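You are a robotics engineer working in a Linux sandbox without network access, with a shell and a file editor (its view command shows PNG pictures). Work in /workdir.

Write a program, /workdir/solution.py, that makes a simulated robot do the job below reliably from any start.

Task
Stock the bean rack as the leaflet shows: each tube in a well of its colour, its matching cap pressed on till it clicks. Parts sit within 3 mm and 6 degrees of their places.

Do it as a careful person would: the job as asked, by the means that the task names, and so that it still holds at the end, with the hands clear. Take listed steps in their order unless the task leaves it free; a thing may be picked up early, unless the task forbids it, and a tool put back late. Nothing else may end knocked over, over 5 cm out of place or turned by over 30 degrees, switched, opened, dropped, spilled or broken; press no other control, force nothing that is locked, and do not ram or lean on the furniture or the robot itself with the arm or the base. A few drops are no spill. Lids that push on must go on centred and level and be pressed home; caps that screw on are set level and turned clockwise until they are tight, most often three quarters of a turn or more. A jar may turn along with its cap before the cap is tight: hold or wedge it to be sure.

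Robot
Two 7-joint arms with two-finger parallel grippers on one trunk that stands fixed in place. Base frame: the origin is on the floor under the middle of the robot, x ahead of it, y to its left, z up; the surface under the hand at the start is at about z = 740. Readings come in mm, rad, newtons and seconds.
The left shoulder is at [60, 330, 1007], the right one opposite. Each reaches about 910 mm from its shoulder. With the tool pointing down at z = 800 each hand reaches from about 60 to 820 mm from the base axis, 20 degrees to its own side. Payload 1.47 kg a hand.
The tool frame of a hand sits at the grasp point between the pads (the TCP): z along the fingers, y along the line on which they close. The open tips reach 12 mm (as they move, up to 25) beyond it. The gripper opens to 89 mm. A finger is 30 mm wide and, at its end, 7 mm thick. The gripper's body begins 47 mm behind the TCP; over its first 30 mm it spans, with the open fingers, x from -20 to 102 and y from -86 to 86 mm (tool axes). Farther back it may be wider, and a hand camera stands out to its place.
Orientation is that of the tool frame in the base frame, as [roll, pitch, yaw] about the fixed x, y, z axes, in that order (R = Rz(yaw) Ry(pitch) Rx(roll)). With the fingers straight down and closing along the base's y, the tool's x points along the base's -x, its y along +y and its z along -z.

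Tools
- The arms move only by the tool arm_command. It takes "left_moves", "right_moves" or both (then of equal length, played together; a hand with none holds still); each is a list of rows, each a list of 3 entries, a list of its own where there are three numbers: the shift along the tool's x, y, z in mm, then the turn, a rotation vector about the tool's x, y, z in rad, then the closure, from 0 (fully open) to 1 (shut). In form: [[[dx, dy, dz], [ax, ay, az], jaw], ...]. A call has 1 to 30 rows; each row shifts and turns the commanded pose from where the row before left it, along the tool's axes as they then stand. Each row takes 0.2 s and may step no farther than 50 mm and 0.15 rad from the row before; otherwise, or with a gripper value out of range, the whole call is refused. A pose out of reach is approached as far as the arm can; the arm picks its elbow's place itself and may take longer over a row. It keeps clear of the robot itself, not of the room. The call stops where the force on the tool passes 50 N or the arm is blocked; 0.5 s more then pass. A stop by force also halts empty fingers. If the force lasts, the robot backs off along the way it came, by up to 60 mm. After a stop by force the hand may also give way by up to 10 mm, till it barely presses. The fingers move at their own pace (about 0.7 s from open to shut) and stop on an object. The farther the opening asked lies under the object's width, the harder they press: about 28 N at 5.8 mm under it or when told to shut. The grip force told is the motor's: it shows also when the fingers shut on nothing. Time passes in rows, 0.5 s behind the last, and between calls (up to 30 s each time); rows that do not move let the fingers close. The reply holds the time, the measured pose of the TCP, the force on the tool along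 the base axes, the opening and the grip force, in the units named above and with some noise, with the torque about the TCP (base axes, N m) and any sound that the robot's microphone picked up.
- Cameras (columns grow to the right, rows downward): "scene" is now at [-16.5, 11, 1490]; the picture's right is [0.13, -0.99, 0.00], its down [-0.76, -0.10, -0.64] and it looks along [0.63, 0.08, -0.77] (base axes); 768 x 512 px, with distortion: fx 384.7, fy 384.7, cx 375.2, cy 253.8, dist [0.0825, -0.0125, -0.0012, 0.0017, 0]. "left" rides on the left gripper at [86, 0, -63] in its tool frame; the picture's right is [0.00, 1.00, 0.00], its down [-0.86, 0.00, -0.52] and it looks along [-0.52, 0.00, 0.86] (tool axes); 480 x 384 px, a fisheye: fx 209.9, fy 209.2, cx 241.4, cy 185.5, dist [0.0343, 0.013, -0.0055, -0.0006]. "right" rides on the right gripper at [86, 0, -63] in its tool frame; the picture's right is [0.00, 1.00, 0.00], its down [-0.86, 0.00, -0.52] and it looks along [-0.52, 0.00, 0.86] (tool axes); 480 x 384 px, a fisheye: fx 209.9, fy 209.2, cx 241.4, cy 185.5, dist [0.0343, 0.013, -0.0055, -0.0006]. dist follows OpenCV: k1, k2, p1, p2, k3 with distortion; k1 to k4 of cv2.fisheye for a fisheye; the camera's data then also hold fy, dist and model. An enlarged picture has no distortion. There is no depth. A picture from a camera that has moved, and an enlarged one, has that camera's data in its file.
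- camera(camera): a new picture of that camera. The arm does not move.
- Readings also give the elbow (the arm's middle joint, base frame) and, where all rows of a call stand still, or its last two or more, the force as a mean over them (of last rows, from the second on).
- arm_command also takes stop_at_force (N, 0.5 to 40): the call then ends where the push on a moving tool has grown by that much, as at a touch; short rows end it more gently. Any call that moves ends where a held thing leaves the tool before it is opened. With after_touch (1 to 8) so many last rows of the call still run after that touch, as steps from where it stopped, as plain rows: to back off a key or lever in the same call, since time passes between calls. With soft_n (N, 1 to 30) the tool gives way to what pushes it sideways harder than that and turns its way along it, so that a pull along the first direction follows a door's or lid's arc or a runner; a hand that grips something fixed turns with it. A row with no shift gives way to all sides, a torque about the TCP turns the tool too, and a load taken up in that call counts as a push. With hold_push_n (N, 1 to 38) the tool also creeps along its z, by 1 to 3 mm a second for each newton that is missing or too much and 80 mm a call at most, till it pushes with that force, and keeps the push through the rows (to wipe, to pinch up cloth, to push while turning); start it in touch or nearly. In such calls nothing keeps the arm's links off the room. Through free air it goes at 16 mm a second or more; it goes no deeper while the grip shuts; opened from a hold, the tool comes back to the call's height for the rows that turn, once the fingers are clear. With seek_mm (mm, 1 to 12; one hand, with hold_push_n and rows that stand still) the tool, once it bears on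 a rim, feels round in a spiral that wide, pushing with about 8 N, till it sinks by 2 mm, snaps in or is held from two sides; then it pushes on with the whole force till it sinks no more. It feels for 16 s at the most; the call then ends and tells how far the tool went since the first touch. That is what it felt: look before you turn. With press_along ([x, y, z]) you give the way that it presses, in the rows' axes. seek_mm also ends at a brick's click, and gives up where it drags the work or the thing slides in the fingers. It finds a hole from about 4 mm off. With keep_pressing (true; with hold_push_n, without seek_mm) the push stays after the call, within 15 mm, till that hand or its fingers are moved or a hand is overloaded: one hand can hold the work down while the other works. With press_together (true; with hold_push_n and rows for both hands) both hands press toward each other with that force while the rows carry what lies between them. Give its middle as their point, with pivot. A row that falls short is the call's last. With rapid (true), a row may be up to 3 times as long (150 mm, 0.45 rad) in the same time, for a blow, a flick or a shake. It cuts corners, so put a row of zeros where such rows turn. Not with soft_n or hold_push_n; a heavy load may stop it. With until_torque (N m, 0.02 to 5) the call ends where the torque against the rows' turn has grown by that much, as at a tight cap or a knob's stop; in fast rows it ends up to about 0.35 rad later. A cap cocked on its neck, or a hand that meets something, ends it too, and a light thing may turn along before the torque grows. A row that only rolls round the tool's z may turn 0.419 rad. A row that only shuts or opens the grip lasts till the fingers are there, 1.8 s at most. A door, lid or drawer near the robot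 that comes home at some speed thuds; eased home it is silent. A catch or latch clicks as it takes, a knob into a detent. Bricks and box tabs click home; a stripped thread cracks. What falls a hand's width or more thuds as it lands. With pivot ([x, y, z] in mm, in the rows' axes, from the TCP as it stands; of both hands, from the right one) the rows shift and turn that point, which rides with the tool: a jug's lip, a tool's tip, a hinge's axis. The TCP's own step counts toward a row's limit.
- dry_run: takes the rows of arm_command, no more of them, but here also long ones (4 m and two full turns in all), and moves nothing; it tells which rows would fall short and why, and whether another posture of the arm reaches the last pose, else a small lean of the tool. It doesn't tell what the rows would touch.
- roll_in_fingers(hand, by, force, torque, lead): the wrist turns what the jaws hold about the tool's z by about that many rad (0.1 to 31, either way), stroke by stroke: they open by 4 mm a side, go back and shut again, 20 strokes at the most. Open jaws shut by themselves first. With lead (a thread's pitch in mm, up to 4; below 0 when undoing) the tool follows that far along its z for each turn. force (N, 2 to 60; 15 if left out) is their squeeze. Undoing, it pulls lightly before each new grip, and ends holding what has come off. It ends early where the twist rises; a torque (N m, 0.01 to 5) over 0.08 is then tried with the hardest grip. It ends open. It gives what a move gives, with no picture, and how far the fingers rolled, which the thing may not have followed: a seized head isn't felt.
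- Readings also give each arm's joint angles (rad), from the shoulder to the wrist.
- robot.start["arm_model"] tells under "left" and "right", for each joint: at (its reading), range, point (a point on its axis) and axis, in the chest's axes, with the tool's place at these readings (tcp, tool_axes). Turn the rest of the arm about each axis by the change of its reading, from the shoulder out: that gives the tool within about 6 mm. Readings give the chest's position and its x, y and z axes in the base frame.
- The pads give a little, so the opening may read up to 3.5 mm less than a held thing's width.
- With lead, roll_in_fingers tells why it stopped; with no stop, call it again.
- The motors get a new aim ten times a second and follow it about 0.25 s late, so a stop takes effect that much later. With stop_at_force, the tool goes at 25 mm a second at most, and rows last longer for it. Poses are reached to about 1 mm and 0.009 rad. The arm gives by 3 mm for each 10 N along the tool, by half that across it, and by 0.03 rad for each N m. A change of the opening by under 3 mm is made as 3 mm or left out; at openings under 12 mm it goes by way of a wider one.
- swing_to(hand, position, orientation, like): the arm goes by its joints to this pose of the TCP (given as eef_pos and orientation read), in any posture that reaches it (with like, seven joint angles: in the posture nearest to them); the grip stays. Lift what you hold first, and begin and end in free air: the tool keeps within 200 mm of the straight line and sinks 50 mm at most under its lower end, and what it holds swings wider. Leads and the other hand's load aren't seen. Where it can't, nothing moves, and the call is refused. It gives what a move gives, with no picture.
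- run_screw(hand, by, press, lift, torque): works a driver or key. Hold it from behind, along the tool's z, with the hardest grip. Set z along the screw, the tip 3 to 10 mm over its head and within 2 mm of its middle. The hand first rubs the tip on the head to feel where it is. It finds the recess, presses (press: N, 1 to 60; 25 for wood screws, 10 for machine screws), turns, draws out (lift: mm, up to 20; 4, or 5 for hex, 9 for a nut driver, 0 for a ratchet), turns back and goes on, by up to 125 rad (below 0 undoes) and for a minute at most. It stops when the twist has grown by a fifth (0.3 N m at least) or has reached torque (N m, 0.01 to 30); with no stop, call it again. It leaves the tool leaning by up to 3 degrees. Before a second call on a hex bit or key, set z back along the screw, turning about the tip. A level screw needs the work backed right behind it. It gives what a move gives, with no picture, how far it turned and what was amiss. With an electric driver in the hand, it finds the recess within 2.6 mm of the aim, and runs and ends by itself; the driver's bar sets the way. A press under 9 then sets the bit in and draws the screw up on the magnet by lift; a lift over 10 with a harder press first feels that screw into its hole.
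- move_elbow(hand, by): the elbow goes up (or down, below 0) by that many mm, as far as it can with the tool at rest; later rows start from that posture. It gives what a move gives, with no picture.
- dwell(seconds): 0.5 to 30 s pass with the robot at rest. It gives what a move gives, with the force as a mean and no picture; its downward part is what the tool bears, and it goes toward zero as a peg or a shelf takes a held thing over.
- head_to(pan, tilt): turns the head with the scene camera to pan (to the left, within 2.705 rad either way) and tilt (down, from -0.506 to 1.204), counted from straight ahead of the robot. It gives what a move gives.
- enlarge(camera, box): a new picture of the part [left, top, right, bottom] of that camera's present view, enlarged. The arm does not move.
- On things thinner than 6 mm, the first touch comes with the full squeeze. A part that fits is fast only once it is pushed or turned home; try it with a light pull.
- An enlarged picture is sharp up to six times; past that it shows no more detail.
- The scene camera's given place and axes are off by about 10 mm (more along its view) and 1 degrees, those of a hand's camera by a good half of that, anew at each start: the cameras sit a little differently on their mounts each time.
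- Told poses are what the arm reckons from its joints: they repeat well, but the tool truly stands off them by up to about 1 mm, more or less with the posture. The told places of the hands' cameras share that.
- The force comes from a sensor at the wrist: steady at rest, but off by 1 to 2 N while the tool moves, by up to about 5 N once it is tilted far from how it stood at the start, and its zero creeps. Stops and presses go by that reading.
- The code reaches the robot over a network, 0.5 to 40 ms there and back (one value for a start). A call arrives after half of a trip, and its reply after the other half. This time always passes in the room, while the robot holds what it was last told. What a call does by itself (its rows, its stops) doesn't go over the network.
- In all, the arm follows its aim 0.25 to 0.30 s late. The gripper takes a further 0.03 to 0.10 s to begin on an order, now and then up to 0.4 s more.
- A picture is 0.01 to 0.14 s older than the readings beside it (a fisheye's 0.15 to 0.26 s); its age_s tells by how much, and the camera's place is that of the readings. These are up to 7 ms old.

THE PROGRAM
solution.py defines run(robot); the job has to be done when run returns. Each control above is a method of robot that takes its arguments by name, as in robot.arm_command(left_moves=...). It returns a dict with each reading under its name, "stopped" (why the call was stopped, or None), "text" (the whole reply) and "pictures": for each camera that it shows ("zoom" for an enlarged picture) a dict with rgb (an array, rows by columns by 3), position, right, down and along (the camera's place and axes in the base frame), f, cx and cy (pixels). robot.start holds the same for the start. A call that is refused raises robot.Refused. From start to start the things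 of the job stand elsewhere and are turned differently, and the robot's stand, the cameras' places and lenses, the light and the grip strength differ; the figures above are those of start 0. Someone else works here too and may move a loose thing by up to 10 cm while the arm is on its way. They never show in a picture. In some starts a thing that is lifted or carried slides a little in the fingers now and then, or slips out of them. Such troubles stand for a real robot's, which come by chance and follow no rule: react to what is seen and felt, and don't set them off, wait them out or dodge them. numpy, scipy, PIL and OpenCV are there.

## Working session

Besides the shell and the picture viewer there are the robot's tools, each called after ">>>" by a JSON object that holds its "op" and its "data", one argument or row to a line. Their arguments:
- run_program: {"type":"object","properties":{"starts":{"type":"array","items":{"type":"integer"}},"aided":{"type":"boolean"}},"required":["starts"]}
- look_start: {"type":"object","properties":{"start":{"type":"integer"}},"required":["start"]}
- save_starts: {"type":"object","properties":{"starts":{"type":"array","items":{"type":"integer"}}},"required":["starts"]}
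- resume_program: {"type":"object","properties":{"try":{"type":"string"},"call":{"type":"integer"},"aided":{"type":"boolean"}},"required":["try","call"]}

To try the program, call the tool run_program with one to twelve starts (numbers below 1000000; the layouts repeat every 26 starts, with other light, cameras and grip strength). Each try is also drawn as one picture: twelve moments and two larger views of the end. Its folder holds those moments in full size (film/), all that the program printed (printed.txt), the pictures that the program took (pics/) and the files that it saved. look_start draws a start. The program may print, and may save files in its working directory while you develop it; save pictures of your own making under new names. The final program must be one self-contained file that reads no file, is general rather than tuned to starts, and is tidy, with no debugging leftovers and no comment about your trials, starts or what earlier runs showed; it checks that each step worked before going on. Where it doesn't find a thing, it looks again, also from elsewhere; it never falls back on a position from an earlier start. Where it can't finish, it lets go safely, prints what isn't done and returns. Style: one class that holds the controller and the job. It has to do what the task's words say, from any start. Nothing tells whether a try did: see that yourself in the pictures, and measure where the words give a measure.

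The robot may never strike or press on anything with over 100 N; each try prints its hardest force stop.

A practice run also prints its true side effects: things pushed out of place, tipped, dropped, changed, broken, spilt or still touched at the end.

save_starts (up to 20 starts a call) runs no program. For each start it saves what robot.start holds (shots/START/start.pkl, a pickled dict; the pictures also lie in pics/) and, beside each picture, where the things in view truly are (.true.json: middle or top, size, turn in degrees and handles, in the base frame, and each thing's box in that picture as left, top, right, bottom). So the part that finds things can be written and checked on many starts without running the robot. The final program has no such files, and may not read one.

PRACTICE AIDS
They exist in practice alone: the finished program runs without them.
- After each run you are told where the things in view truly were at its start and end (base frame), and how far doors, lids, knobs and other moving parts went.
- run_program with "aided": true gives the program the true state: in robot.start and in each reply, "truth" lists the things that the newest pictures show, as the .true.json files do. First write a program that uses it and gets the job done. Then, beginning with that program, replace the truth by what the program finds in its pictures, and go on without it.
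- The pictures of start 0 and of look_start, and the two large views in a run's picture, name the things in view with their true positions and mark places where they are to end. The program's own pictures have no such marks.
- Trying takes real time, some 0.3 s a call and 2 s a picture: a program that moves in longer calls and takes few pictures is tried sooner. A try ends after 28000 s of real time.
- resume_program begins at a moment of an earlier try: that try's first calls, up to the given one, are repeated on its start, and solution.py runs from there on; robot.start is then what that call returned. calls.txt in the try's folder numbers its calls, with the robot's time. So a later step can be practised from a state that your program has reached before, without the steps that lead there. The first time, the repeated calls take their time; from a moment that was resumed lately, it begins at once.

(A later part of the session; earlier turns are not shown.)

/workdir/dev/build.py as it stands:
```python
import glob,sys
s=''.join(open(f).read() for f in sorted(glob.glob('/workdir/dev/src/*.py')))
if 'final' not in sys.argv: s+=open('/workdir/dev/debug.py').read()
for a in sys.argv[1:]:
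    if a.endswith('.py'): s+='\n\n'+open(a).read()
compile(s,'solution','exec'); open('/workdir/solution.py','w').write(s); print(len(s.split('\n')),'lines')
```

View /workdir/runs/017_start55/film.png

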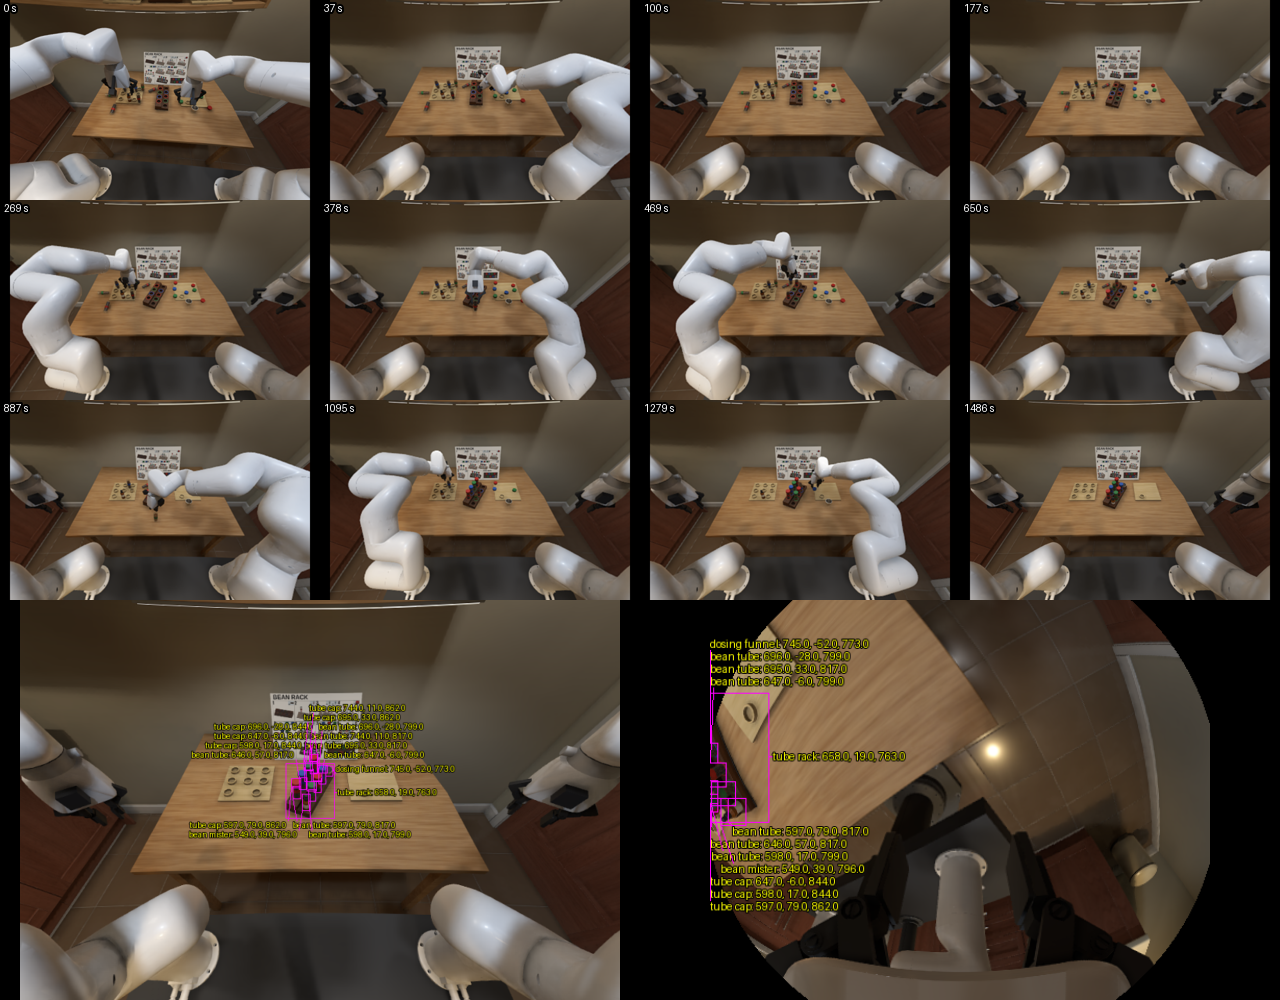

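```bash
cd /workdir/dev && cp -r src src_v17 && python3 build.py final && sed -n 290,368p /workdir/solution.py
```

```text
1838 lines

    def pixels_per_mm(self, view, point):
        position, axes = self.true_camera(view.camera, view.told)
        return view.f / max((point - position) @ axes[:, 2], 20.0)

    def cue(self, view, look):
        """How much each pixel has a certain look, from -1 to 1."""
        if look not in view.maps:
            self.remember(view, look, np.clip(self.raw_cue(view, look), -1, 1))
        return view.maps[look]

    @staticmethod
    def remember(view, key, image):
        """Keep an image that was derived from a view, along with the last few before it."""
        view.maps = dict([*view.maps.items(), (key, image)][-4:])

    def raw_cue(self, view, look):
        red, green, blue = np.moveaxis(view.rgb, 2, 0)
        if look == "any":
            return np.log(view.rgb / 130 + 0.2) / 2
        if look == "red":
            return ((red - green - np.abs(green - blue)) / (red + 25) - 0.34) / 0.2
        if look == "green":
            return ((green - np.maximum(red, blue)) / (green + 20) - 0.03) / 0.2
        if look == "blue":
            return ((blue - np.maximum(red, green)) / (blue + 20) - 0.13) / 0.2
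        if look == "ring":
            return reduce(np.maximum, (self.raw_cue(view, colour) for colour in COLOURS))
        light = (red + green + blue) / 3
        warmth = (red - blue) / (red + blue + 8)
        if look == "amber":
            return np.minimum((warmth - 0.5) / 0.1, -self.raw_cue(view, "red"))
        if look == "board":
            return np.minimum((green / (red + 1) - 0.805) / 0.03, (warmth - 0.17) / 0.04)
        if look == "grey":
            return np.minimum((0.19 - warmth) / 0.08, 0.3 - 4 * self.raw_cue(view, "ring"))
        if look == "shade":
            return -np.log((light + 10) / 110) / 2
        if look == "label":
            return reduce(np.minimum, [(0.25 - warmth) / 0.08, (light - 70) / 25, 0.3 - 4 * self.raw_cue(view, "ring")])
        if look == "black":
            return np.minimum((0.25 - warmth) / 0.1, (85 - light) / 25)
        size = int(45 * self.pixels_per_mm(view, self.at_height(view, np.array(light.shape[::-1]) / 2, TABLE_Z))) | 1
        around = cv2.morphologyEx(cv2.blur(np.nan_to_num(light), (5, 5)), cv2.MORPH_CLOSE, np.ones((size, size)))
        return (0.68 - light / (around + 1)) / 0.15

    def covered(self, view, bodies):
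        """The mask of pixels that show any of the convex bodies, each given by its corners."""
        mask = np.zeros(view.rgb.shape[:2], np.uint8)
        position, axes = self.true_camera(view.camera, view.told)
        for corners in bodies:
            corners = corners[(corners - position) @ axes[:, 2] > 15]
            if len(corners) > 2:
                cv2.fillConvexPoly(mask, cv2.convexHull(self.project(view, corners).round().astype(np.int32)), 1)
        return mask > 0

    # ------------------------------------------------------------------ fitting outlines to edges

    def trace(self, view, points, tangents, outwards, look, reach):
        """Seek the edge beside each outline point, up to reach mm away, where a look ends.

        Returns the points, the normal of the plane through the eye and the edge, each point's distance
        to that plane and whether an edge was there."""
        normals = unit(np.cross(points - self.eye(view), tangents))
        normals *= np.sign(np.sum(normals * outwards, axis=1, keepdims=True))
        step = max(0.5 / self.pixels_per_mm(view, points.mean(axis=0)), reach / 40)
        offsets = np.arange(-round(reach / step) - 5, round(reach / step) + 6) * step
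        pixels = self.project(view, points[:, None] + normals[:, None] * offsets[:, None])
        profile = sample(self.cue(view, look), pixels)
        drop = np.nan_to_num(profile[:, :-8] - profile[:, 8:])
        drop = np.abs(drop).max(axis=2) if look == "any" else drop
        rows, peak = np.arange(len(points)), np.argmax(drop * (1 - 0.3 * (offsets[4:-4] / reach) ** 2), axis=1)
        least_drop = 0.07 if look in ("shade", "any") else 0.6
        found = (drop[rows, peak] > least_drop) & (peak > 0) & (peak < drop.shape[1] - 1)
        window = peak[:, None] + np.arange(9)
        colours = np.nan_to_num(sample(view.rgb, pixels[rows[:, None], window]))
        slope = np.einsum("nkc,nc->nk", np.diff(colours, axis=1), colours[:, -1] - colours[:, 0])
        slope = np.maximum(slope - 0.25 * slope.max(axis=1, keepdims=True), 0) + 1e-9
        return points, normals, np.sum(slope * (offsets[window[:, 1:]] - step / 2), axis=1) / slope.sum(axis=1), found
```

```bash
cd /workdir/dev && cat src/30_parts.py
```

```text
    # ------------------------------------------------------------------ the parts

    @staticmethod
    def posed(part, base, axis):
        return Record(kind=part.kind, colour=part.colour, base=np.array(base, float), axis=unit(axis))

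    def turned(self, part, axis):
        """A part with another axis through the middle of its mark."""
        return self.posed(part, self.mark_middle(part) - axis * np.mean(SHAPES[part.kind].mark[:2]), axis)

    def within(self, part, origin, axes):
        """A part's pose in the frame with this origin and these axes."""
        return self.posed(part, (part.base - origin) @ axes, part.axis @ axes)

    def out_of(self, part, origin, axes):
        """The pose in the base frame of a part that is given in the frame with this origin and these axes."""
        return self.posed(part, origin + axes @ part.base, axes @ part.axis)

    def stocked_parts(self):
        return [self.out_of(part, self.rack.origin, self.rack.axes) for part in self.stocked.values()]

    def held_part(self, hand):
        return self.out_of(self.held[hand], *self.pose(hand))

    @staticmethod
    def name(part):
        return f"{part.colour} {part.kind}" if part.colour else part.kind

    @staticmethod
    def mark_middle(part):
        return part.base + part.axis * np.mean(SHAPES[part.kind].mark[:2])

    @staticmethod
    def hull_points(part, margin=0.0):
        rim = circle(12) @ frame_along(part.axis).T
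        return np.vstack([part.base + part.axis * height + rim * (radius + margin)
                          for start, end, radius in SHAPES[part.kind].solid
                          for height in (start - margin, end + margin)])

    @staticmethod
    def lowest_z(kind, bases, axes):
        slant = np.sqrt(np.maximum(1 - axes[..., 2] ** 2, 0))
        corners = [axes[..., 2] * height - slant * radius for height, radius in SHAPES[kind].profile]
        return bases[..., 2] + np.min(corners, axis=0)

    @staticmethod
    def distance_to(part, points):
        """How far points lie outside a part."""
        along = (points - part.base) @ part.axis
        across = np.linalg.norm(points - part.base - along[..., None] * part.axis, axis=-1)
        return np.min([np.hypot(np.maximum(across - radius, 0), along - np.clip(along, start, end))
                       for start, end, radius in SHAPES[part.kind].solid], axis=0)

    @staticmethod
    def outline(part, base, axis, eye):
        """The edges of a part that an eye sees, in pieces: points, tangents, outward directions and look."""
        shape, height = SHAPES[part.kind], (eye - base) @ axis
        towards = eye - base - axis * height
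        distance = max(np.linalg.norm(towards), 1e-6)

        def rim(arc, level, size, outwards):
            return arc * size + UP * level, np.cross(UP, arc), np.broadcast_to(outwards, arc.shape)

        def flanks(low, first, high, last):
            cosine = (first + (last - first) * (height - low) / (high - low)) / distance
            grazing, count = np.arccos(np.clip(cosine, -1, 1)), int((high - low) / 2.2) * (abs(cosine) < 1)
            sides = np.repeat(circle(2, -2 * grazing, 4 * grazing), count, axis=0)
            shares, line = np.tile(np.linspace(0.1, 0.9, count), 2), sides * (last - first) + UP * (high - low)
            return sides * first + UP * low + line * shares[:, None], line, sides

        if part.colour:
            start, end, radius = shape.mark
            limit = np.arccos(min(radius / distance, 1.0))
            count = int(16 * limit) + 2
            near, far = circle(count, -0.92 * limit, 1.84 * limit), circle(52 - count, limit, 2 * (np.pi - limit))
            pieces = [(*flanks(start, radius, end, radius), part.colour)]
            for level, outwards in ((start, -UP), (end, UP)):
                if part.kind == "cap" and (height - level) * outwards[2] > 0:
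                    pieces.append((*rim(far, level, radius, far), part.colour))
                    pieces.append((*rim(near, level, radius, -near), "shade"))
                else:
                    pieces.append((*rim(near, level, radius, outwards), part.colour))
        else:
            edges = [flanks(*low, *high) for low, high in zip(shape.profile, shape.profile[1:])]
            edges += [rim(circle(int(2.5 * size)), level, size, UP) for level, size in shape.rims]
            points, tangents, outwards = (np.vstack(column) for column in zip(*edges))
            rays = points[:, None] + unit([distance, 0, height] - points)[:, None] * np.arange(1, 100, 0.9)[:, None]
            outside = np.interp(rays[..., 2], *np.transpose(shape.profile), left=0, right=0)
            depths = outside - np.linalg.norm(rays[..., :2], axis=-1)
            seen = ~np.any((depths > 0.3) & (depths < shape.wall - 0.3), axis=1)
            pieces = [(points[seen], tangents[seen], outwards[seen], "any")]
        frame = np.array([towards / distance, np.cross(axis, towards / distance), axis])
        return [(base + points @ frame, tangents @ frame, outwards @ frame, look)
                for points, tangents, outwards, look in pieces]

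    def measure(self, part, views, slack, reaches, slack_axes=np.eye(3)):
        """Refine a part's pose on its edges. The result's shares tell how much of it each view shows."""
        middle = np.mean(SHAPES[part.kind].mark[:2])
        origin, axes, shares = self.fit(
            views, lambda origin, frame, eye: self.outline(part, origin - frame[:, 2] * middle, frame[:, 2], eye),
            self.mark_middle(part), frame_along(part.axis), slack, reaches, slack_axes)
        measured = self.posed(part, origin - axes[:, 2] * middle, axes[:, 2])
        measured.shares = shares
        return measured

    def gap_under(self, part):
        """How far a part has to rise to rest on the table or on a board."""
        gaps = TABLE_Z + np.array([0.0, BOARD_HEIGHT]) - self.lowest_z(part.kind, part.base, part.axis)
        hull = self.hull_points(part)
        foot = tuple(hull[hull[:, 2] < hull[:, 2].min() + 2, :2].mean(axis=0))
        inside = max([cv2.pointPolygonTest(board.astype(np.float32), foot, True) for board in self.boards], default=-99)
        return gaps[np.argmin(np.abs(gaps) + [3 * (inside > 8), 3 * (inside < -8)])]

    def at_rest(self, part, views):
        """Measure a loose part. It rests on the table or a board, and stands or lies flat unless it shows a lean."""
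        part = free = self.measure(part, views, [3, 3, 3, 0.15, 0.15, 0.15], (3, 2, 2))
        slope = SHAPES[part.kind].slope
        for axis, limit in ((UP, 0.3), (-UP, 0.3), (unit([*unit(free.axis[:2]), slope]), 0.12 + slope / 2)):
            if (lean := angle_between(free.axis, axis)) < limit:
                flat = self.measure(self.turned(free, axis), views, [3, 3, 3, 1e-5, 1e-5, 0.1], (3, 2, 2))
                if lean < 0.4 * limit or flat.shares.mean() > free.shares.mean() - 0.04:
                    part = flat
        if part.kind == "tube":
            ways = part, self.turned(part, -part.axis)
            merits = [self.score(way, views) + 350 * way.axis[2] - 60 * abs(self.gap_under(way)) for way in ways]
            ways[1].shares = part.shares
            part = ways[int(merits[1] > merits[0] + 40)]
        gap = self.gap_under(part)
        part.base[2] += gap * (abs(gap) < 6.5)
        return part

    @staticmethod
    def skin_points(kind):
        """Patches of a part's surface, by look: their places, normals, areas and weights in its own frame."""
        patches = {}
        for start, first, end, last, look, weight in SHAPES[kind].skin:
            length = np.hypot(end - start, last - first)
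            count = int(np.ceil(length / (12 if look == "dark" else 6.5)))
            for row in range(count):
                share = (row + 0.5) / count
                radius = first + share * (last - first)
                rim = circle(int(np.clip(radius, 5, 18)), row)
                normals = (rim * (end - start) + UP * (first - last)) / length
                area = np.full(len(rim), 2 * np.pi * radius / len(rim) * length / count)
                places = rim * radius + UP * (start + share * (end - start))
                patches.setdefault(look, []).append(np.column_stack([places, normals, area * weight]))
        return {look: np.vstack(rows) for look, rows in patches.items()}

    def evidence(self, part, skin, bases, axes, views):
        """For each pose, the area in the views that looks as the part would, less the area that does not."""
        frames, scores = frame_along(axes).transpose(0, 2, 1), np.zeros(len(bases))
        for look, patches in skin.items():
            points, normals = bases[:, None] + patches[:, :3] @ frames, patches[:, 3:6] @ frames
            for view in views:
                sight = unit(self.eye(view) - points)
                facing = np.maximum(np.einsum("npi,npi->np", sight, normals), 0)
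                weights = facing * patches[:, 6]
                if look == "mirror":
                    weights = weights * (2 * facing * normals[..., 2] - sight[..., 2] > 0.15)
                cue = self.free_cue(view, {"own": part.colour, "mirror": "grey"}.get(look, look))
                scores += np.nansum(sample(cue, self.project(view, points)) * weights, axis=1)
        return scores

    def score(self, part, views):
        return self.evidence(part, self.skin_points(part.kind), part.base[None], part.axis[None], views)[0]

    def free_cue(self, view, look):
        """A cue, slightly blurred, that says nothing where the known things of that look are."""
        if ("free", look) not in view.maps:
            cue = np.clip(self.raw_cue(view, look), -1, 1)
            stocked = self.stocked_parts()
            known = [self.hull_points(part, 2.0) for part in stocked
                     if part.kind == "cap" and part.colour == look or look not in COLOURS]
            if look in COLOURS:
                band = np.vstack([circle(12) * 17 + UP * height for height in SHAPES["tube"].mark[:2]])
                known += [part.base + band for part in stocked if (part.kind, part.colour) == ("tube", look)]
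                known += [self.on_rack(WELLS[well] + circle(16) * 24)
                          for well, colour in self.rack.colours.items() if colour == look]
            elif look != "amber":
                known += [self.leaflet.corners, self.rack_corners()]
            mask = self.covered(view, known)
            cue[mask] = np.minimum(cue[mask], -0.15)
            self.remember(view, ("free", look), cv2.GaussianBlur(cue, (0, 0), 1.0))
        return view.maps["free", look]

    def rack_corners(self):
        length, width = RACK_HALF + 2
        return self.on_rack(list(product((-length, length), (-width, width), (0, HIGH_TIER))))

    def over_table(self, place):
        return np.all(place > WORK_AREA[0] - 5) and np.all(place < WORK_AREA[-1]) and self.leaflet_distance(place) > 5

    def blobs(self, view, mask):
        """The middles of the blobs in a mask that may be of a part, the largest first."""
        mask = cv2.morphologyEx(mask.astype(np.uint8), cv2.MORPH_OPEN, np.ones((2, 2)))
        _, _, stats, centres = cv2.connectedComponentsWithStats(mask)
        scales = np.array([self.pixels_per_mm(view, spot) for spot in self.at_height(view, centres, TABLE_Z + 30)])
        areas = stats[:, cv2.CC_STAT_AREA] / scales ** 2
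        return centres[[index for index in np.argsort(-areas) if 35 < areas[index] < 5000]]

    def sightings(self, views, look):
        """Places over the table where blobs of one look in two views meet."""
        blobs = [(self.eye(view), self.rays(view, self.blobs(view, self.free_cue(view, look) > 0))) for view in views]
        places = []
        for (eye_a, rays_a), (eye_b, rays_b) in combinations(blobs, 2):
            for ray_a, ray_b in product(rays_a, rays_b):
                ranges = np.linalg.lstsq(np.column_stack([ray_a, -ray_b]), eye_b - eye_a, rcond=None)[0]
                near_a, near_b = eye_a + ray_a * ranges[0], eye_b + ray_b * ranges[1]
                places.append((np.linalg.norm(near_a - near_b), (near_a + near_b) / 2))
        places.sort(key=lambda entry: entry[0])
        return [place for miss, place in places if miss < 22 and self.over_table(place)]

    def best_pose(self, part, place, views, axis=None):
        """Let a swarm of poses around a place, with any axis or the given one, climb to the best supported."""
        shape, skin, count = SHAPES[part.kind], self.skin_points(part.kind), 120 if axis is None else 40
        middle, freedom = np.mean(shape.mark[:2]), 0.04 * (axis is None)

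        def worth(middles, axes):
            bases = middles - axes * middle
            sunk = np.maximum(TABLE_Z - 2 - self.lowest_z(part.kind, bases, axes), 0)
            return self.evidence(part, skin, bases, axes, views) - 40 * sunk

        def jitter(count):
            return self.random.normal(size=(count, 3)) * self.random.random((count, 1))

        axes = np.tile(axis, (count, 1)) if axis is not None else unit(np.vstack([circle(40), jitter(count - 40)]))
        middles = place + 5 * jitter(count)
        middles[::2] += axes[::2] * (middle - self.random.uniform(0, shape.height, (count // 2, 1)))
        middles[:, 2] += np.maximum(TABLE_Z - self.lowest_z(part.kind, middles - axes * middle, axes), 0)
        scores = worth(middles, axes)
        for spread in np.geomspace(6, 0.8, 16):
            new_middles = middles + jitter(len(axes)) * spread
            new_axes = unit(axes + jitter(len(axes)) * spread * freedom)
            new_scores = worth(new_middles, new_axes)
            better = new_scores > scores
            middles[better], axes[better], scores[better] = new_middles[better], new_axes[better], new_scores[better]
            order = np.argsort(-scores)
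            order = np.concatenate([order[:len(order) * 3 // 4], order[:len(order) // 6]])
            middles, axes, scores = middles[order], axes[order], scores[order]
        best = self.posed(part, middles[0] - axes[0] * middle, axes[0])
        best.score = scores[0]
        return best

    def wrong_way_round(self, cap, view):
        """Above 0 if a view shows a cap's unevenly shaded hollow as its top, or its even top as its hollow."""
        facing = unit(self.eye(view) - self.mark_middle(cap)) @ cap.axis
        if abs(facing) < 0.2 or not self.shows(view, self.mark_middle(cap)):
            return 0.0
        face = cap.base + cap.axis * SHAPES["cap"].height * (facing > 0)
        points = face + np.multiply.outer(np.linspace(4, 14.5, 8), circle(40) @ frame_along(cap.axis).T)
        light = np.log(np.nan_to_num(sample(view.rgb, self.project(view, points))).mean(axis=-1) + 5)
        return min(np.percentile(np.abs(np.diff(light, axis=0)), 85) - 0.1, 0.04) * facing

    def rated(self, part, views):
        """Measure a guess, and rate it by the area that looks right (score) and by its edges (support)."""
        part = self.at_rest(part, views)
        if part.kind == "cap" and part.shares @ [self.wrong_way_round(part, view) for view in views] > 0:
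            part = self.at_rest(self.turned(part, -part.axis), views)
        part.score, part.support = self.score(part, views), np.sort(part.shares)[-2:].mean()
        return part

    def part_at(self, kinds, colour, place, views):
        """The part that best explains what the views show at a place, or None."""
        guesses = [self.best_pose(Record(kind=kind, colour=colour), place, views, axis)
                   for kind in kinds for axis in (None, UP)]
        best = max(guesses, key=lambda guess: guess.score)
        guesses = [guess for guess in guesses if guess.kind == best.kind and guess.score > max(0.5 * best.score, 100)]
        if not guesses:
            return None
        if best.kind == "cap":
            guesses = [self.turned(guess, guess.axis * np.sign(guess.axis[2] + 1e-9)) for guess in guesses]
            guesses += [self.turned(best, axis) for axis in unit(UP + 0.5 * circle(5))]
        if best.kind == "funnel":
            lying = unit(circle(10) + UP * SHAPES["funnel"].slope)
            fallen = [self.best_pose(best, place, views, axis) for axis in (-UP, *lying)]
            guesses += [self.measure(guess, views, [6, 6, 6, 0.3, 0.3, 0.3], (7, 5, 4))
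                        for guess in sorted(fallen, key=lambda guess: -guess.score)[:4]]
        part = max((self.rated(guess, views) for guess in guesses), key=lambda guess: guess.shares.sum())
        return part if part.support > 0.45 and part.score > 100 else None

    def find_parts(self, views):
        """Update the list of loose parts: follow the known ones that the views cover, and seek new ones."""
        unseen = [part for part in self.loose if sum(self.shows(view, self.mark_middle(part)) for view in views) < 2]
        followed = [self.rated(part, views) for part in self.loose if not any(part is other for other in unseen)]
        found = [part for part in followed if part.shares.max() > 0.55 and part.support > 0.3]
        for look, kinds in TELLING_LOOKS.items():
            tried = []
            for place in self.sightings(views, look):
                sure = [part for part in found + unseen if part.support > 0.6]
                if (all(self.distance_to(part, place) > 4 for part in sure)
                        and all(np.linalg.norm(place - other) > 14 for other in tried)):
                    tried.append(place)
                    found += filter(None, [self.part_at(kinds, look if look in COLOURS else None, place, views)])
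        self.loose = []
        for part in sorted(found, key=lambda part: -part.score * part.support) + unseen:
            core = part.base + np.outer(np.linspace(0.15, 0.85, 5) * SHAPES[part.kind].height, part.axis)
            twins = sum(self.name(other) == self.name(part) for other in self.loose + self.stocked_parts())
            if (all(self.distance_to(other, core).min() > 5 for other in self.loose)
                    and twins < max(list(self.rack.colours.values()).count(part.colour), 1)):
                self.loose.append(part)
```

```bash
cd /workdir/dev && cat src/40_plan.py
```

```text
    # ------------------------------------------------------------------ room for the hand

    def leaflet_distance(self, points):
        """A lower bound of the distance to the leaflet and the stand behind it."""
        corners, along, normal = self.leaflet.corners, self.leaflet.along, self.leaflet.normal
        normals = np.array([normal, along, -along, UP])
        return np.max(points @ normals.T - np.max(corners @ normals.T, axis=0), axis=-1)

    @staticmethod
    def cells(points):
        rows, columns = (np.clip(points[..., i] - MAP_ORIGIN[i] + 0.5, 0, MAP_SHAPE[i] - 1).astype(np.int32)
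                         for i in (0, 1))
        return rows * MAP_SHAPE[1] + columns

    def add_part(self, heights, part):
        rim = circle(170) @ frame_along(part.axis).T
        for start, end, radius in SHAPES[part.kind].solid:
            profile = [(height, radius) for height in np.arange(start, end, 0.7)]
            profile += list(product((start, end), np.arange(radius, 0, -0.7)))
            points = np.vstack([part.base + part.axis * height + rim * size for height, size in profile])
            np.maximum.at(heights.ravel(), self.cells(points), points[:, 2].astype(np.float32))

    def terrain(self, without=None, parts=None):
        """The height of the top of everything over the table, once for each of the margins."""
        heights = np.full(MAP_SHAPE, TABLE_Z, np.float32)

        def slab(corners, z):
            cells = np.round(16 * (np.asarray(corners)[:, 1::-1] - MAP_ORIGIN[::-1])).astype(np.int32)
            cv2.fillConvexPoly(heights, cv2.convexHull(cells), float(z), shift=4)

        for board in self.boards:
            slab(board, TABLE_Z + BOARD_HEIGHT)
        for collar in self.collars:
            slab(collar + circle(16)[:, :2] * COLLAR_RADIUS, TABLE_Z + BOARD_HEIGHT + COLLAR_HEIGHT)
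        if self.leaflet:
            length, width = RACK_HALF
            for near, z in ((-width, LOW_TIER), (0.0, HIGH_TIER)):
                slab(self.on_rack(list(product((-length, length), (near, width), [0]))), TABLE_Z + z)
            foot, top = self.leaflet.corners[:2], self.leaflet.corners[2:]
            for share in np.linspace(0, 1, 60):
                edge = foot + (top - foot) * share
                slab(np.vstack([edge, top - self.leaflet.normal * 200]), edge[:, 2].max() + 5)
            wall = max(top[:, 0].max() + 45, WORK_AREA[-1, 0])
            heights[int(wall - MAP_ORIGIN[0]):] = 2 * TABLE_Z
        for part in parts or self.loose + self.stocked_parts():
            if part is not without:
                self.add_part(heights, part)
        maps = []
        for margin, growth in zip(MARGINS, np.diff([0, *MARGINS])):
            shape = cv2.MORPH_ELLIPSE if growth < 6 else cv2.MORPH_RECT
            heights = cv2.dilate(heights, cv2.getStructuringElement(shape, (2 * growth + 1,) * 2))
            on_floor = (heights < TABLE_Z + BOARD_HEIGHT + 1) & (margin < MARGINS[-1])
            maps.append((heights + np.where(on_floor, np.float32(1.8), np.float32(margin + 0.8))).ravel())
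        return maps

    @staticmethod
    def tip_length(opening):
        """How far the fingers reach beyond the TCP."""
        return np.sqrt(3025 - (opening / 2 - 9) ** 2) - 29.9

    def hand_points(self, opening, with_body=True):
        finger = np.vstack([box_points(FINGER_BOXES[:2], 7.0), box_points(FINGER_BOXES[2:], 12.0)])
        finger = finger + [0, opening / 2, self.tip_length(opening)]
        return np.vstack([finger, finger * [1, -1, 1]] + [box_points(BODY_BOXES, 24.0)] * with_body)

    def load_points(self, hand):
        """The hand and what it holds, in its tool frame."""
        points = self.hand_points(self.reading[hand + "_grip_width"])
        return np.vstack([points, self.hull_points(self.held[hand])]) if self.held[hand] else points

    @staticmethod
    def placed(points, positions, axes):
        points, positions, axes = (array.astype(np.float32) for array in (points, positions, axes))
        return positions[:, None] + points @ axes.transpose(0, 2, 1)

    def lift_needed(self, terrain, points):
        """For each cloud of points, how far it has to rise to pass over everything near it."""
        return np.max(terrain[-1][self.cells(points)] - points[..., 2], axis=-1)

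    # ------------------------------------------------------------------ reach

    def forward(self, hand, joints):
        """For rows of joint angles: the TCP, the tool's axes, and a point on and the direction of each joint."""
        model, count = self.robot.start["arm_model"][hand], len(joints)
        rotation = np.tile(np.transpose(self.robot.start["chest axes"]), (count, 1, 1))
        shift, points, axes = np.tile(self.robot.start["chest position"], (count, 1)), [], []
        for angles, at, point, axis in zip(joints.T, model["at"], np.array(model["point"]), unit(model["axis"])):
            points.append(shift + rotation @ point)
            axes.append(rotation @ axis)
            rotation = rotation @ turn(np.outer(angles - at, axis))
            shift = points[-1] - rotation @ point
        tool = rotation @ np.transpose(model["tool_axes"])
        return shift + rotation @ np.array(model["tcp"]), tool, np.stack(points, axis=1), np.stack(axes, axis=1)

    def postures(self, hand, positions, axes):
        """Elbow-up joint angles for tool poses, and a cost of each: infinite where it is out of reach."""
        joints = np.tile([0.0, 0.2, 0.0, 1.6, 0.0, 1.3, 0.0], (len(positions), 1))
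        shoulder = self.forward(hand, joints[:1])[2][0, 0]
        wrists = positions - WRIST_BEHIND * axes[:, :, 2] - shoulder
        joints[:, 0] = -SIDE[hand] * np.arctan2(wrists[:, 1], wrists[:, 0])
        _, tool, _, spins = self.forward(hand, joints)
        twist = Rotation.from_matrix(tool.transpose(0, 2, 1) @ axes).as_quat(canonical=True)
        joints[:, 6] = 2 * np.arctan2(twist[:, 2], twist[:, 3]) * np.sum(spins[:, 6] * tool[:, :, 2], axis=1)
        for _ in range(9):
            tcp, tool, points, spins = self.forward(hand, joints)
            turns = Rotation.from_matrix(axes @ tool.transpose(0, 2, 1)).as_rotvec()
            error = np.hstack([(positions - tcp) / 300, turns])
            jacobian = np.concatenate([np.cross(spins, tcp[:, None] - points) / 300, spins], axis=2)
            jacobian[:, 2] = 0
            damped = jacobian @ jacobian.transpose(0, 2, 1) + 1e-3 * np.eye(7)
            step = np.linalg.solve(damped, jacobian @ error[..., None])
            joints += step[..., 0] / np.maximum(np.abs(step).max(axis=1) / 0.7, 1)
        joints[:, 6] = (joints[:, 6] + np.pi) % (2 * np.pi) - np.pi
        low, high = np.transpose(self.robot.start["arm_model"][hand]["range"])
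        room = np.minimum(joints - low, high - joints).min(axis=1)
        stretch = np.linalg.norm(points[:, 5] - shoulder, axis=1)
        crossing = np.maximum(-SIDE[hand] * (wrists[:, 1] + shoulder[1]) - 40, 0)
        costs = (np.maximum(stretch - 590, 0) / 40) ** 2 + (crossing / 110) ** 2 + 2 * np.maximum(0.7 - room, 0)
        costs += 0.25 * joints[:, 4] ** 2 + 0.04 * joints[:, 6] ** 2
        fine = (np.abs(error).max(axis=1) < 0.01) & (room > 0.2) & (stretch < FULL_STRETCH) & (crossing < 240)
        return joints, np.where(fine & (joints[:, 5] > 0.15) & (np.abs(joints[:, 4]) < 1.7), costs, np.inf)

    # ------------------------------------------------------------------ grasps

    def grasps(self, part):
        """Ways to hold a part, as its pose in the tool frame, each with its width and a cost."""
        grasps = []
        for low, high, radius in SHAPES[part.kind].grips:
            tip, hand = self.tip_length(2 * radius), self.hand_points(2 * radius + 2)
            if high - low > 30:
                holds = product(LEANS, np.linspace(low, high, 5 + (high - low > 50) * 2), [0], (-3, 2.2, 6, 9.5, 13))
            else:
                holds = product(LEANS, [(low + high) / 2], (-10, -5, 0, 5, 10), (-1, 1.5, 4, 6, 9, 13))
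            for lean, height, aside, depth in holds:
                axis = np.array([np.sin(lean), 0, -np.cos(lean)])
                grasp = self.posed(part, [aside, 0, tip - depth] - axis * height, axis)
                line = grasp.base + np.outer(np.linspace(low, high, 30), axis)
                inset = np.minimum(16 - np.abs(line[:, 0]), np.minimum(tip - line[:, 2], line[:, 2] - tip + 39))
                contact = np.mean(inset > 1.5) * (high - low) / min(high - low, 28)
                if contact <= 0.45 or self.hull_points(grasp)[:, 2].min() <= -40:
                    continue
                if self.distance_to(grasp, hand).min() > 0.3:
                    covers_band = part.kind == "tube" and np.hypot(*(self.mark_middle(grasp)[::2] - [0, 5])) < 28
                    grasp.width = 2 * radius
                    grasp.cost = (4 * (1 - min(contact, 1)) + 0.25 * max(12 - inset.max(), 0) + 0.03 * abs(aside)
                                  + 0.4 * covers_band)
                    grasps.append(grasp)
        return grasps

    def hand_poses(self, grasps, part, terrain):
        """The tool's poses that hold a part with each grasp, spun about its axis, and what their room costs."""
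        angles = np.radians(range(0, 360, 15 if abs(part.axis[2]) > 0.5 else 5))
        spins = frame_along(part.axis) @ turn(np.outer(angles, UP))
        held_axes = np.array([grasp.axis for grasp in grasps])
        across = unit(np.cross([0, 1, 0], held_axes))
        frames = np.stack([across, np.cross(held_axes, across), held_axes], axis=-1)
        axes = spins[None] @ frames.transpose(0, 2, 1)[:, None]
        positions = part.base - np.einsum("gsij,gj->gsi", axes, np.array([grasp.base for grasp in grasps]))
        tilts = angle_between(axes[..., 2], -UP)
        own = np.zeros(MAP_SHAPE, np.float32)
        self.add_part(own, part)
        poses = Record(positions=positions, axes=axes, grades=np.zeros(tilts.shape, int), lifts=np.zeros(tilts.shape))
        part_lift = self.lift_needed(terrain, self.hull_points(part))
        widths = np.array([grasp.width for grasp in grasps])
        for width in np.unique(widths):
            hands = self.hand_points(width + FINGER_PLAY), self.hand_points(width, False)
            upright = np.argwhere((tilts < STEEPEST_TILT) & (widths == width)[:, None])
            for first in range(0, len(upright), 300):
                batch = tuple(upright[first:first + 300].T)
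                points, shut = (self.placed(hand, positions[batch], axes[batch]) for hand in hands)
                cells = self.cells(points)
                passes = np.all(points[..., 2] > own.ravel()[cells], axis=1)
                passes &= np.all(shut[..., 2] > terrain[0][self.cells(shut)], axis=1)
                margins_kept = sum(np.all(points[..., 2] > heights[cells], axis=1) for heights in terrain[:-1])
                poses.grades[batch] = passes * margins_kept
                poses.lifts[batch] = np.maximum(self.lift_needed(terrain, points), max(part_lift, 35)) + 4
        poses.costs = MARGIN_COSTS[poses.grades] + 2.5 * tilts ** 2
        return poses

    def reach_costs(self, hand, poses, wanted):
        """The costs of poses with the arm's share, for the wanted grasps: down at the part and lifted."""
        costs = np.full(poses.costs.shape, np.inf)
        chosen = np.isfinite(poses.costs) & wanted[:, None]
        if chosen.any():
            down, axes = poses.positions[chosen], poses.axes[chosen]
            lifted = down + np.outer(poses.lifts[chosen], UP)
            reach = self.postures(hand, np.vstack([down, lifted]), np.vstack([axes, axes]))[1]
            noise = self.random.random(chosen.sum()) * 0.4 * min(self.setbacks, 5)
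            costs[chosen] = poses.costs[chosen] + reach.reshape(2, -1).mean(axis=0) + noise
        return costs

    @staticmethod
    def least_costs(poses):
        """For each grasp, the least cost of its poses that an arm may reach."""
        wrists = poses.positions - WRIST_BEHIND * poses.axes[..., 2]
        distances = np.minimum(*(np.linalg.norm(wrists - SHOULDER * [1, side, 1], axis=-1) for side in SIDE.values()))
        return np.where(distances < FULL_STRETCH + WRIST_ASIDE, poses.costs, np.inf).min(axis=1)

    @staticmethod
    def shortlist(grasps, costs):
        """Which grasps are among the four cheapest of their lean."""
        leans = np.array([grasp.axis for grasp in grasps]).round(3)
        alike = np.all(leans[:, None] == leans[None], axis=2)
        return np.isfinite(costs) & (np.sum(alike & (costs[None] < costs[:, None]), axis=1) < 4)

    def mark_in_sight(self, grasp):
        """Whether the hand's own camera can measure a part that is held like this."""
        sight = CAMERA_AT - self.mark_middle(grasp)
        return grasp.kind in ("cap", "funnel") or np.sin(angle_between(sight, grasp.axis)) > 0.36

    def plan_transfer(self, part, goal, terrain):
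        """The cheapest hand, grasp and pose to take a part with so that it can be put at the goal, or None."""
        grasps = self.grasps(part)
        take, put = self.hand_poses(grasps, part, terrain), self.hand_poses(grasps, goal, terrain)
        own_costs = np.array([grasp.cost + 1.5 * (not self.mark_in_sight(grasp)) for grasp in grasps])
        wanted = self.shortlist(grasps, own_costs + self.least_costs(take) + self.least_costs(put))
        plans = []
        for hand in SIDE:
            costs = self.reach_costs(hand, take, wanted)
            costs += (own_costs + self.reach_costs(hand, put, np.isfinite(costs).any(axis=1)).min(axis=1))[:, None]
            best = np.unravel_index(np.argmin(costs), costs.shape)
            plans.append(Record(hand=hand, cost=costs[best], grasp=grasps[best[0]], position=take.positions[best],
                                axes=take.axes[best], lift=take.lifts[best], part=part, goal=goal))
        plan = min(plans, key=lambda plan: plan.cost)
        return plan if np.isfinite(plan.cost) else None

    def plan_putting(self, hand, goal):
        """The best pose to put the held part at the goal with, or to let it go just short of it; or None."""
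        terrain = self.terrain()
        for short in (0, 2, 5, 9, 14):
            poses = self.hand_poses([self.held[hand]], self.posed(goal, goal.base + UP * short, goal.axis), terrain)
            costs = self.reach_costs(hand, poses, np.array([True]))[0]
            best = 0, np.argmin(costs)
            if np.isfinite(costs.min()):
                return Record(position=poses.positions[best], axes=poses.axes[best], lift=poses.lifts[best],
                              short=short)
        return None

    def plan_press(self, cap):
        """The best hand and pose that hold the shut fingers' tips just over the middle of a cap."""
        touches = []
        for lean in LEANS[np.abs(LEANS) < 0.9]:
            axis = np.array([0, np.sin(lean), -np.cos(lean)])
            edge = np.array([0, -FINGER_BOXES[0][3] * np.sign(lean), self.tip_length(0)])
            touches.append(self.posed(cap, edge - axis * (SHAPES["cap"].height + PRESS_GAP), axis))
            touches[-1].width = 0.0
        poses, plans = self.hand_poses(touches, cap, self.terrain()), []
        for hand in SIDE:
            costs = self.reach_costs(hand, poses, np.full(len(touches), True)) + 0.5 * (hand in self.parked)
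            best = np.unravel_index(np.argmin(costs), costs.shape)
            plans.append(Record(hand=hand, cost=costs[best], position=poses.positions[best], axes=poses.axes[best],
                                lift=poses.lifts[best]))
        plan = min(plans, key=lambda plan: plan.cost)
        if np.isinf(plan.cost):
            raise RuntimeError(f"no room to press the {self.name(cap)}")
        return plan

    def seat(self, kind, well):
        """The pose in which a part is stocked."""
        base = WELLS[well] - UP * WELL_DEPTH
        if kind == "cap":
            tube = self.stocked.get(("tube", well))
            base = (tube.base if tube else base) + UP * (SHAPES["tube"].height - CAP_OVERLAP)
        return Record(kind=kind, colour=self.rack.colours.get(well), base=self.on_rack(base), axis=UP)

    def laid(self, part, spot, axis):
        """A part with this axis that touches the table, its middle over the spot."""
        base = spot - axis * SHAPES[part.kind].height / 2
        return self.posed(part, base + UP * (TABLE_Z - self.lowest_z(part.kind, base, axis)), axis)

    def table_spots(self, part):
        """Poses for a part on the bare table, where both hands reach it: standing, or else lying."""
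        cells = np.argwhere(self.bare_table[::5, ::5] > 40) * 5
        spots = np.column_stack([self.from_plan(cells[:, ::-1]), np.full(len(cells), TABLE_Z)])
        room = self.bare_table[tuple(cells.T)]
        room = np.minimum(room, np.max(np.abs((spots - self.rack.origin) @ self.rack.axes)[:, :2] - RACK_HALF, axis=1))
        for other in self.loose:
            if other is not part:
                room = np.minimum(room, self.distance_to(other, spots + UP * 15))
        costs = np.linalg.norm(spots[:, :2] - [430, 0], axis=1) + 5 * np.maximum(85 - room, 0)
        standing, lying = [], []
        for _ in range(2):
            spot = spots[np.argmin(costs)]
            costs += 300 * (np.linalg.norm(spots - spot, axis=1) < 120)
            standing.append(self.posed(part, spot, UP))
            lying += [self.laid(part, spot, unit([x, y, SHAPES[part.kind].slope]))
                      for x, y in ((-1, 0), (0, 1), (0, -1))]
        return standing + lying

    def plan_move(self, part, seat):
        """Take a part straight to its seat if that is easy, else to the table, to be taken anew from there."""
        terrain, upright = self.terrain(without=part), part.axis[2] > 0.99
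        direct = seat and upright and self.plan_transfer(part, seat, terrain)
        spots = self.table_spots(part)
        others = [spot for spot in spots
                  if angle_between(spot.axis, part.axis) > 0.2 or np.linalg.norm(spot.base - part.base) > 60]
        if direct and (direct.cost < 5 or others[0] is not spots[0]):
            return direct
        for spot in others:
            if staged := self.plan_transfer(part, spot, terrain):
                return direct if direct and direct.cost < staged.cost + 3.5 else staged
        return direct or None

    def taking_cost(self, part, terrain):
        grasps = self.grasps(part)
        return np.min(self.least_costs(self.hand_poses(grasps, part, terrain)) + [grasp.cost for grasp in grasps])

    def pushing_poses(self, part, way):
        """Poses of the shut hand, upright or leaning, with the fingers' narrow side just behind a lying part."""
        hull, across = self.hull_points(part), np.cross(UP, way)
        leans = turn(np.vstack([np.zeros(3), circle(8) * 0.35]))
        yaws = np.arctan2(way[1], way[0]) + np.array([0, np.pi])
        axes = (leans[:, None] @ turn(np.outer(yaws, UP)) @ FINGERS_DOWN).reshape(-1, 3, 3)
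        points = self.placed(self.hand_points(0), np.zeros((len(axes), 3)), axes)
        heights = self.lowest_z(part.kind, part.base, part.axis) + 4 - points[..., 2].min(axis=1)
        fronts = np.where(points[..., 2] + heights[:, None] < hull[:, 2].max() + 3, points @ way, -np.inf).max(axis=1)
        behind, asides = np.min(hull @ way) - PUSH_GAP - fronts, (part.base - 12 * axes[..., 2]) @ across
        positions = np.column_stack([behind, asides, heights]) @ [way, across, UP]
        offsets = [across * aside + UP * higher for aside in (0, -5, 5) for higher in (0, 10)]
        return np.vstack([positions + offset for offset in offsets]), np.vstack([axes] * len(offsets))

    def plan_push(self, part):
        """The best way to push a lying part that is hemmed in lengthwise, to where it is easier to take; or None."""
        terrain, plans = self.terrain(without=part), []
        if abs(part.axis[2]) > 0.4 or (limit := self.taking_cost(part, terrain) - 0.5 * self.setbacks) < 2:
            return None
        for length, way in product((50, 75, 110), np.outer([1, -1], unit(part.axis * [1, 1, 0]))):
            goal = self.posed(part, part.base + way * length, part.axis)
            swept = np.linspace(self.hull_points(part, -3), self.hull_points(goal, -3), 30)
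            if not self.over_table(self.mark_middle(goal)) or np.any(swept[..., 2] < terrain[0][self.cells(swept)]):
                continue
            (positions, axes), shift = self.pushing_poses(part, way), way * (length + PUSH_GAP)
            points = self.placed(self.hand_points(0), positions, axes)[:, None] + np.linspace(0, shift, 12)[:, None]
            grades = sum(np.all(points[..., 2] > heights[self.cells(points)], axis=(1, 2)) for heights in terrain[:-1])
            costs = MARGIN_COSTS[grades] / 4 + angle_between(axes[..., 2], -UP)
            costs += self.taking_cost(goal, terrain) + length / 100
            for hand in SIDE:
                reach = np.maximum(*(self.postures(hand, positions + step, axes)[1] for step in (0, shift))) / 4
                best = np.argmin(costs + reach)
                plans.append(Record(hand=hand, cost=costs[best] + reach[best], position=positions[best],
                                    axes=axes[best], shift=shift, grasp=None, part=part, goal=goal))
        return min((plan for plan in plans if plan.cost < limit), key=lambda plan: plan.cost, default=None)

    def rack_moves(self):
        """The shifts and turns of the rack, the gentlest first, after which its last wells can be filled."""
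        seats, needs = [self.seat(*seat) for seat in SEATS], []
        for index in (-1, -2):
            grasps = self.grasps(seats[index])
            poses = self.hand_poses(grasps, seats[index], self.terrain(parts=seats[:index]))
            needs.append((poses, self.shortlist(grasps, poses.costs.min(axis=1))))
        edges = [np.linspace(corners, np.roll(corners, 1, axis=0), 30).reshape(-1, 2)
                 for corners in (*self.boards, self.leaflet.corners[:2, :2])]
        things = np.vstack(edges + [self.hull_points(part)[:, :2] for part in self.loose]) - self.rack.origin[:2]

        def cost(shift, angle):
            seen = [(things - shift[:2] * share) @ (turn(UP * angle * share) @ self.rack.axes)[:2, :2]
                    for share in (0.5, 1)]
            overlap = np.max(np.min(RACK_HALF + 8 - np.abs(seen), axis=-1))
            size = np.array([np.linalg.norm(shift), abs(angle)]) / RACK_LEEWAY
            return size @ size + 4 * (size.max() > 1) + max(overlap, 0) / 3

        def serves(poses, wanted, shift, angle):
            origin, spin = self.rack.origin, turn(UP * angle)
            positions = origin + shift + (poses.positions - origin) @ spin.T + [14 if shift.any() else 4, 0, 0]
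            moved = Record(positions=positions, axes=spin @ poses.axes, costs=poses.costs, lifts=poses.lifts)
            return any(np.isfinite(self.reach_costs(hand, moved, wanted)).any() for hand in SIDE)

        shifts = [-length * way for length in (15, 30, 45, 60, 80, 100) for way in circle(3, -0.75, 1.5)]
        moves = sorted(product(shifts, np.radians([0, -9, 9, -18, 18, -27, 27, -38, 38])), key=lambda move: cost(*move))
        return (move for move in [(np.zeros(3), 0.0), *moves] if all(serves(*need, *move) for need in needs))

    def plan_draw(self, shift, angle):
        """The best hand and poses to draw the empty rack by its high tier with, or None."""
        terrain, points, spin, plans = self.terrain(), self.hand_points(RACK_OPENING), turn(UP * angle), []
        for hand, along, yaw in product(SIDE, np.linspace(-81, 81, 7), (0, np.pi)):
            grip = self.on_rack([along, WELLS[0, 1], HIGH_TIER - 13 + self.tip_length(RACK_HALF[1])])
            positions = np.array([grip, self.rack.origin + shift + spin @ (grip - self.rack.origin)])
            axes = np.array([np.eye(3), spin]) @ self.rack.axes @ turn(UP * yaw) @ FINGERS_DOWN
            cloud = self.placed(points, positions, axes)[0]
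            if np.all(cloud[:, 2] > terrain[1][self.cells(cloud)]):
                cost = self.postures(hand, positions, axes)[1].sum() + abs(along) / 30
                plans.append(Record(hand=hand, cost=cost, positions=positions, axes=axes))
        return min((plan for plan in plans if np.isfinite(plan.cost)), key=lambda plan: plan.cost, default=None)
```

```bash
cd /workdir/dev && cat src/50_arm.py
```

```text
    # ------------------------------------------------------------------ moving

    def command(self, hand, rows, **options):
        """Play rows on one arm. Returns why they were cut short, or None."""
        self.parked.discard(hand)
        for first in range(0, len(rows), 30):
            reply = self.call("arm_command", **{hand + "_moves": rows[first:first + 30]}, **options)
            self.check_hold(hand)
            if reply["stopped"]:
                return reply["stopped"]
        return None

    def check_hold(self, hand):
        part = self.held[hand]
        if part and self.reading[hand + "_grip_width"] < 9:
            self.held[hand] = None
            raise RuntimeError(f"the {self.name(part)} slipped out of the fingers")

    def open_to(self, hand, opening):
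        self.jaw[hand] = float(np.clip(1 - opening / FULL_OPENING, 0, 1))
        self.command(hand, [[[0, 0, 0], [0, 0, 0], self.jaw[hand]]])

    def glide(self, hand, shift, axes=None, step=45.0, **options):
        """Shift the tool along a straight line, turning it to the axes if any are given."""
        frame = self.pose(hand)[1]
        spin = np.zeros(3) if axes is None else Rotation.from_matrix(frame.T @ axes).as_rotvec()
        count = int(max(np.linalg.norm(shift) / step, np.linalg.norm(spin) / 0.14)) + 1
        shifts = shift @ frame @ turn(np.outer(np.arange(count) / count, spin)) / count
        rows = [[row.tolist(), (spin / count).tolist(), self.jaw[hand]] for row in shifts]
        return self.command(hand, rows, **options)

    def steer(self, hand, target, axes, point=np.zeros(3), tolerance=0.5, **options):
        """Bring a point of the tool frame to the target. Returns why that was cut short, or None."""
        for attempt in range(5):
            position, frame = self.pose(hand)
            turning = Rotation.from_matrix(frame.T @ axes).magnitude() > 0.012
            shift = target - position - (axes if turning else frame) @ point
            if not turning and np.linalg.norm(shift * [1, 1, 0.5]) < tolerance:
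                break
            if stopped := self.glide(hand, shift * (0.8 if attempt else 1), axes if turning else None, **options):
                return stopped
        return None

    def overhead(self, hand, position, axes):
        """A tool position raised to cruising height, or as far towards that as the arm reaches."""
        lowest = position[2] + np.min(self.load_points(hand) @ axes[2])
        positions = position + np.outer(np.linspace(max(CRUISING_Z - lowest, 0), 0, 8), UP)
        reachable = np.isfinite(self.postures(hand, positions, np.tile(axes, (8, 1, 1)))[1])
        return positions[np.argmax(reachable)] if reachable.any() else position

    def rise(self, hand):
        """Lift the hand straight up, clear of everything near it."""
        position, axes = self.pose(hand)
        lift = max(self.lift_needed(self.terrain(), position + self.load_points(hand) @ axes.T), 0)
        target = self.overhead(hand, position + UP * min(lift, 200), axes)
        if target[2] > position[2] + 6:
            self.steer(hand, target, axes, tolerance=3, step=15)

    def free_ways(self, hand, start, end):
        """The joint angles to pass between two postures, for ways on which the hand meets nothing."""
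        terrain, load = self.terrain(), self.load_points(hand)
        for detour, shares in product(np.linspace(0, 1, 60), ([0.5], [0.05, 0.95])):
            aside = detour * (UP_AND_IN + 0.25 * self.random.normal(size=7))
            vias = [start + share * (end - start) + aside for share in shares if detour]
            path = np.vstack([np.linspace(first, last, 20) for first, last in pairwise([start, *vias, end])])
            lifts = self.lift_needed(terrain, self.placed(load, *self.forward(hand, path)[:2]))
            if lifts.max() <= max(8, lifts[0], lifts[-1]):
                yield vias

    def swing(self, hand, position, axes):
        """Swing through free air to a pose, by way of a higher one where something is in the way."""
        self.rise(hand)
        self.parked.discard(hand)
        end = self.postures(hand, position[None], axes[None])[0][0]
        for attempt in range(5):
            start = np.array(self.reading[hand + "_joint angles"])
            way = next(islice(self.free_ways(hand, start, end), 6 * attempt, None), None)
            if way is None:
                break
            stops = [(*(pose[0] for pose in self.forward(hand, via[None])[:2]), via) for via in way]
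            with suppress(self.robot.Refused):
                for stop, frame, joints in stops + [(position, axes, end)]:
                    reply = self.call("swing_to", hand=hand, position=stop.tolist(), like=joints.tolist(),
                                      orientation=Rotation.from_matrix(frame).as_euler("xyz").tolist())
                    self.check_hold(hand)
                    if reply["stopped"]:
                        raise RuntimeError(reply["stopped"])
                return
        raise RuntimeError("no free way for the arm")

    def park(self, hand):
        if hand not in self.parked:
            self.swing(hand, PARKING * [1, SIDE[hand], 1], turn(UP * 0.6 * SIDE[hand]) @ FINGERS_DOWN)
            self.parked.add(hand)

    def travel(self, hand, position, axes):
        """Go to a pose, or to cruising height over it, with the other hand out of the way."""
        self.park("left" if hand == "right" else "right")
        self.swing(hand, self.overhead(hand, position, axes), axes)

    def hidden(self, terrain, target, eyes):
        """For each eye, whether something stands between it and the target."""
        rays = target + unit(eyes - target)[:, None] * np.arange(30, 170, 5.0)[:, None]
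        return np.any(rays[..., 2] < terrain[2][self.cells(rays)], axis=1)

    def look_from(self, hand, target, offset, yaw, radius, part=None):
        """A view of the target's surroundings, from a free place near this offset and yaw of the hand."""
        terrain, count = self.terrain(without=part), 200
        noise = self.random.normal(size=(count, 4)) * np.linspace(0, 1, count)[:, None]
        elsewhere = turn(UP * self.random.normal() * 0.2 * min(self.setbacks, 3))
        eyes = target + np.linalg.norm(offset) * unit(elsewhere @ unit(offset) + 0.35 * noise[:, :3])
        axes = turn(np.outer(yaw + 0.6 * noise[:, 3], UP)) @ FINGERS_DOWN
        axes = shortest_turn(axes @ CLEAR_SIGHT, target - eyes) @ axes
        positions = eyes - axes @ CAMERA_AT
        points = self.placed(self.load_points(hand), positions, axes)
        costs = self.postures(hand, positions, axes)[1] + 2 * np.sum(noise ** 2, axis=1)
        costs += 8 * self.hidden(terrain, target, eyes) * (part is not None)
        costs[(self.lift_needed(terrain, points) > -10) | (points[..., 2].min(axis=1) < CRUISING_Z)] = np.inf
        if np.isinf(costs.min()):
            raise RuntimeError("no place to look from")
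        self.travel(hand, positions[np.argmin(costs)], axes[np.argmin(costs)])
        return self.look(hand, np.vstack([target + circle(16) * radius, target + UP * 70]), (2, 2))

    def bearing(self, hand, point):
        """The direction from a hand's shoulder to a point, as an angle."""
        return np.arctan2(point[1] - SHOULDER[1] * SIDE[hand], point[0] - SHOULDER[0])
```

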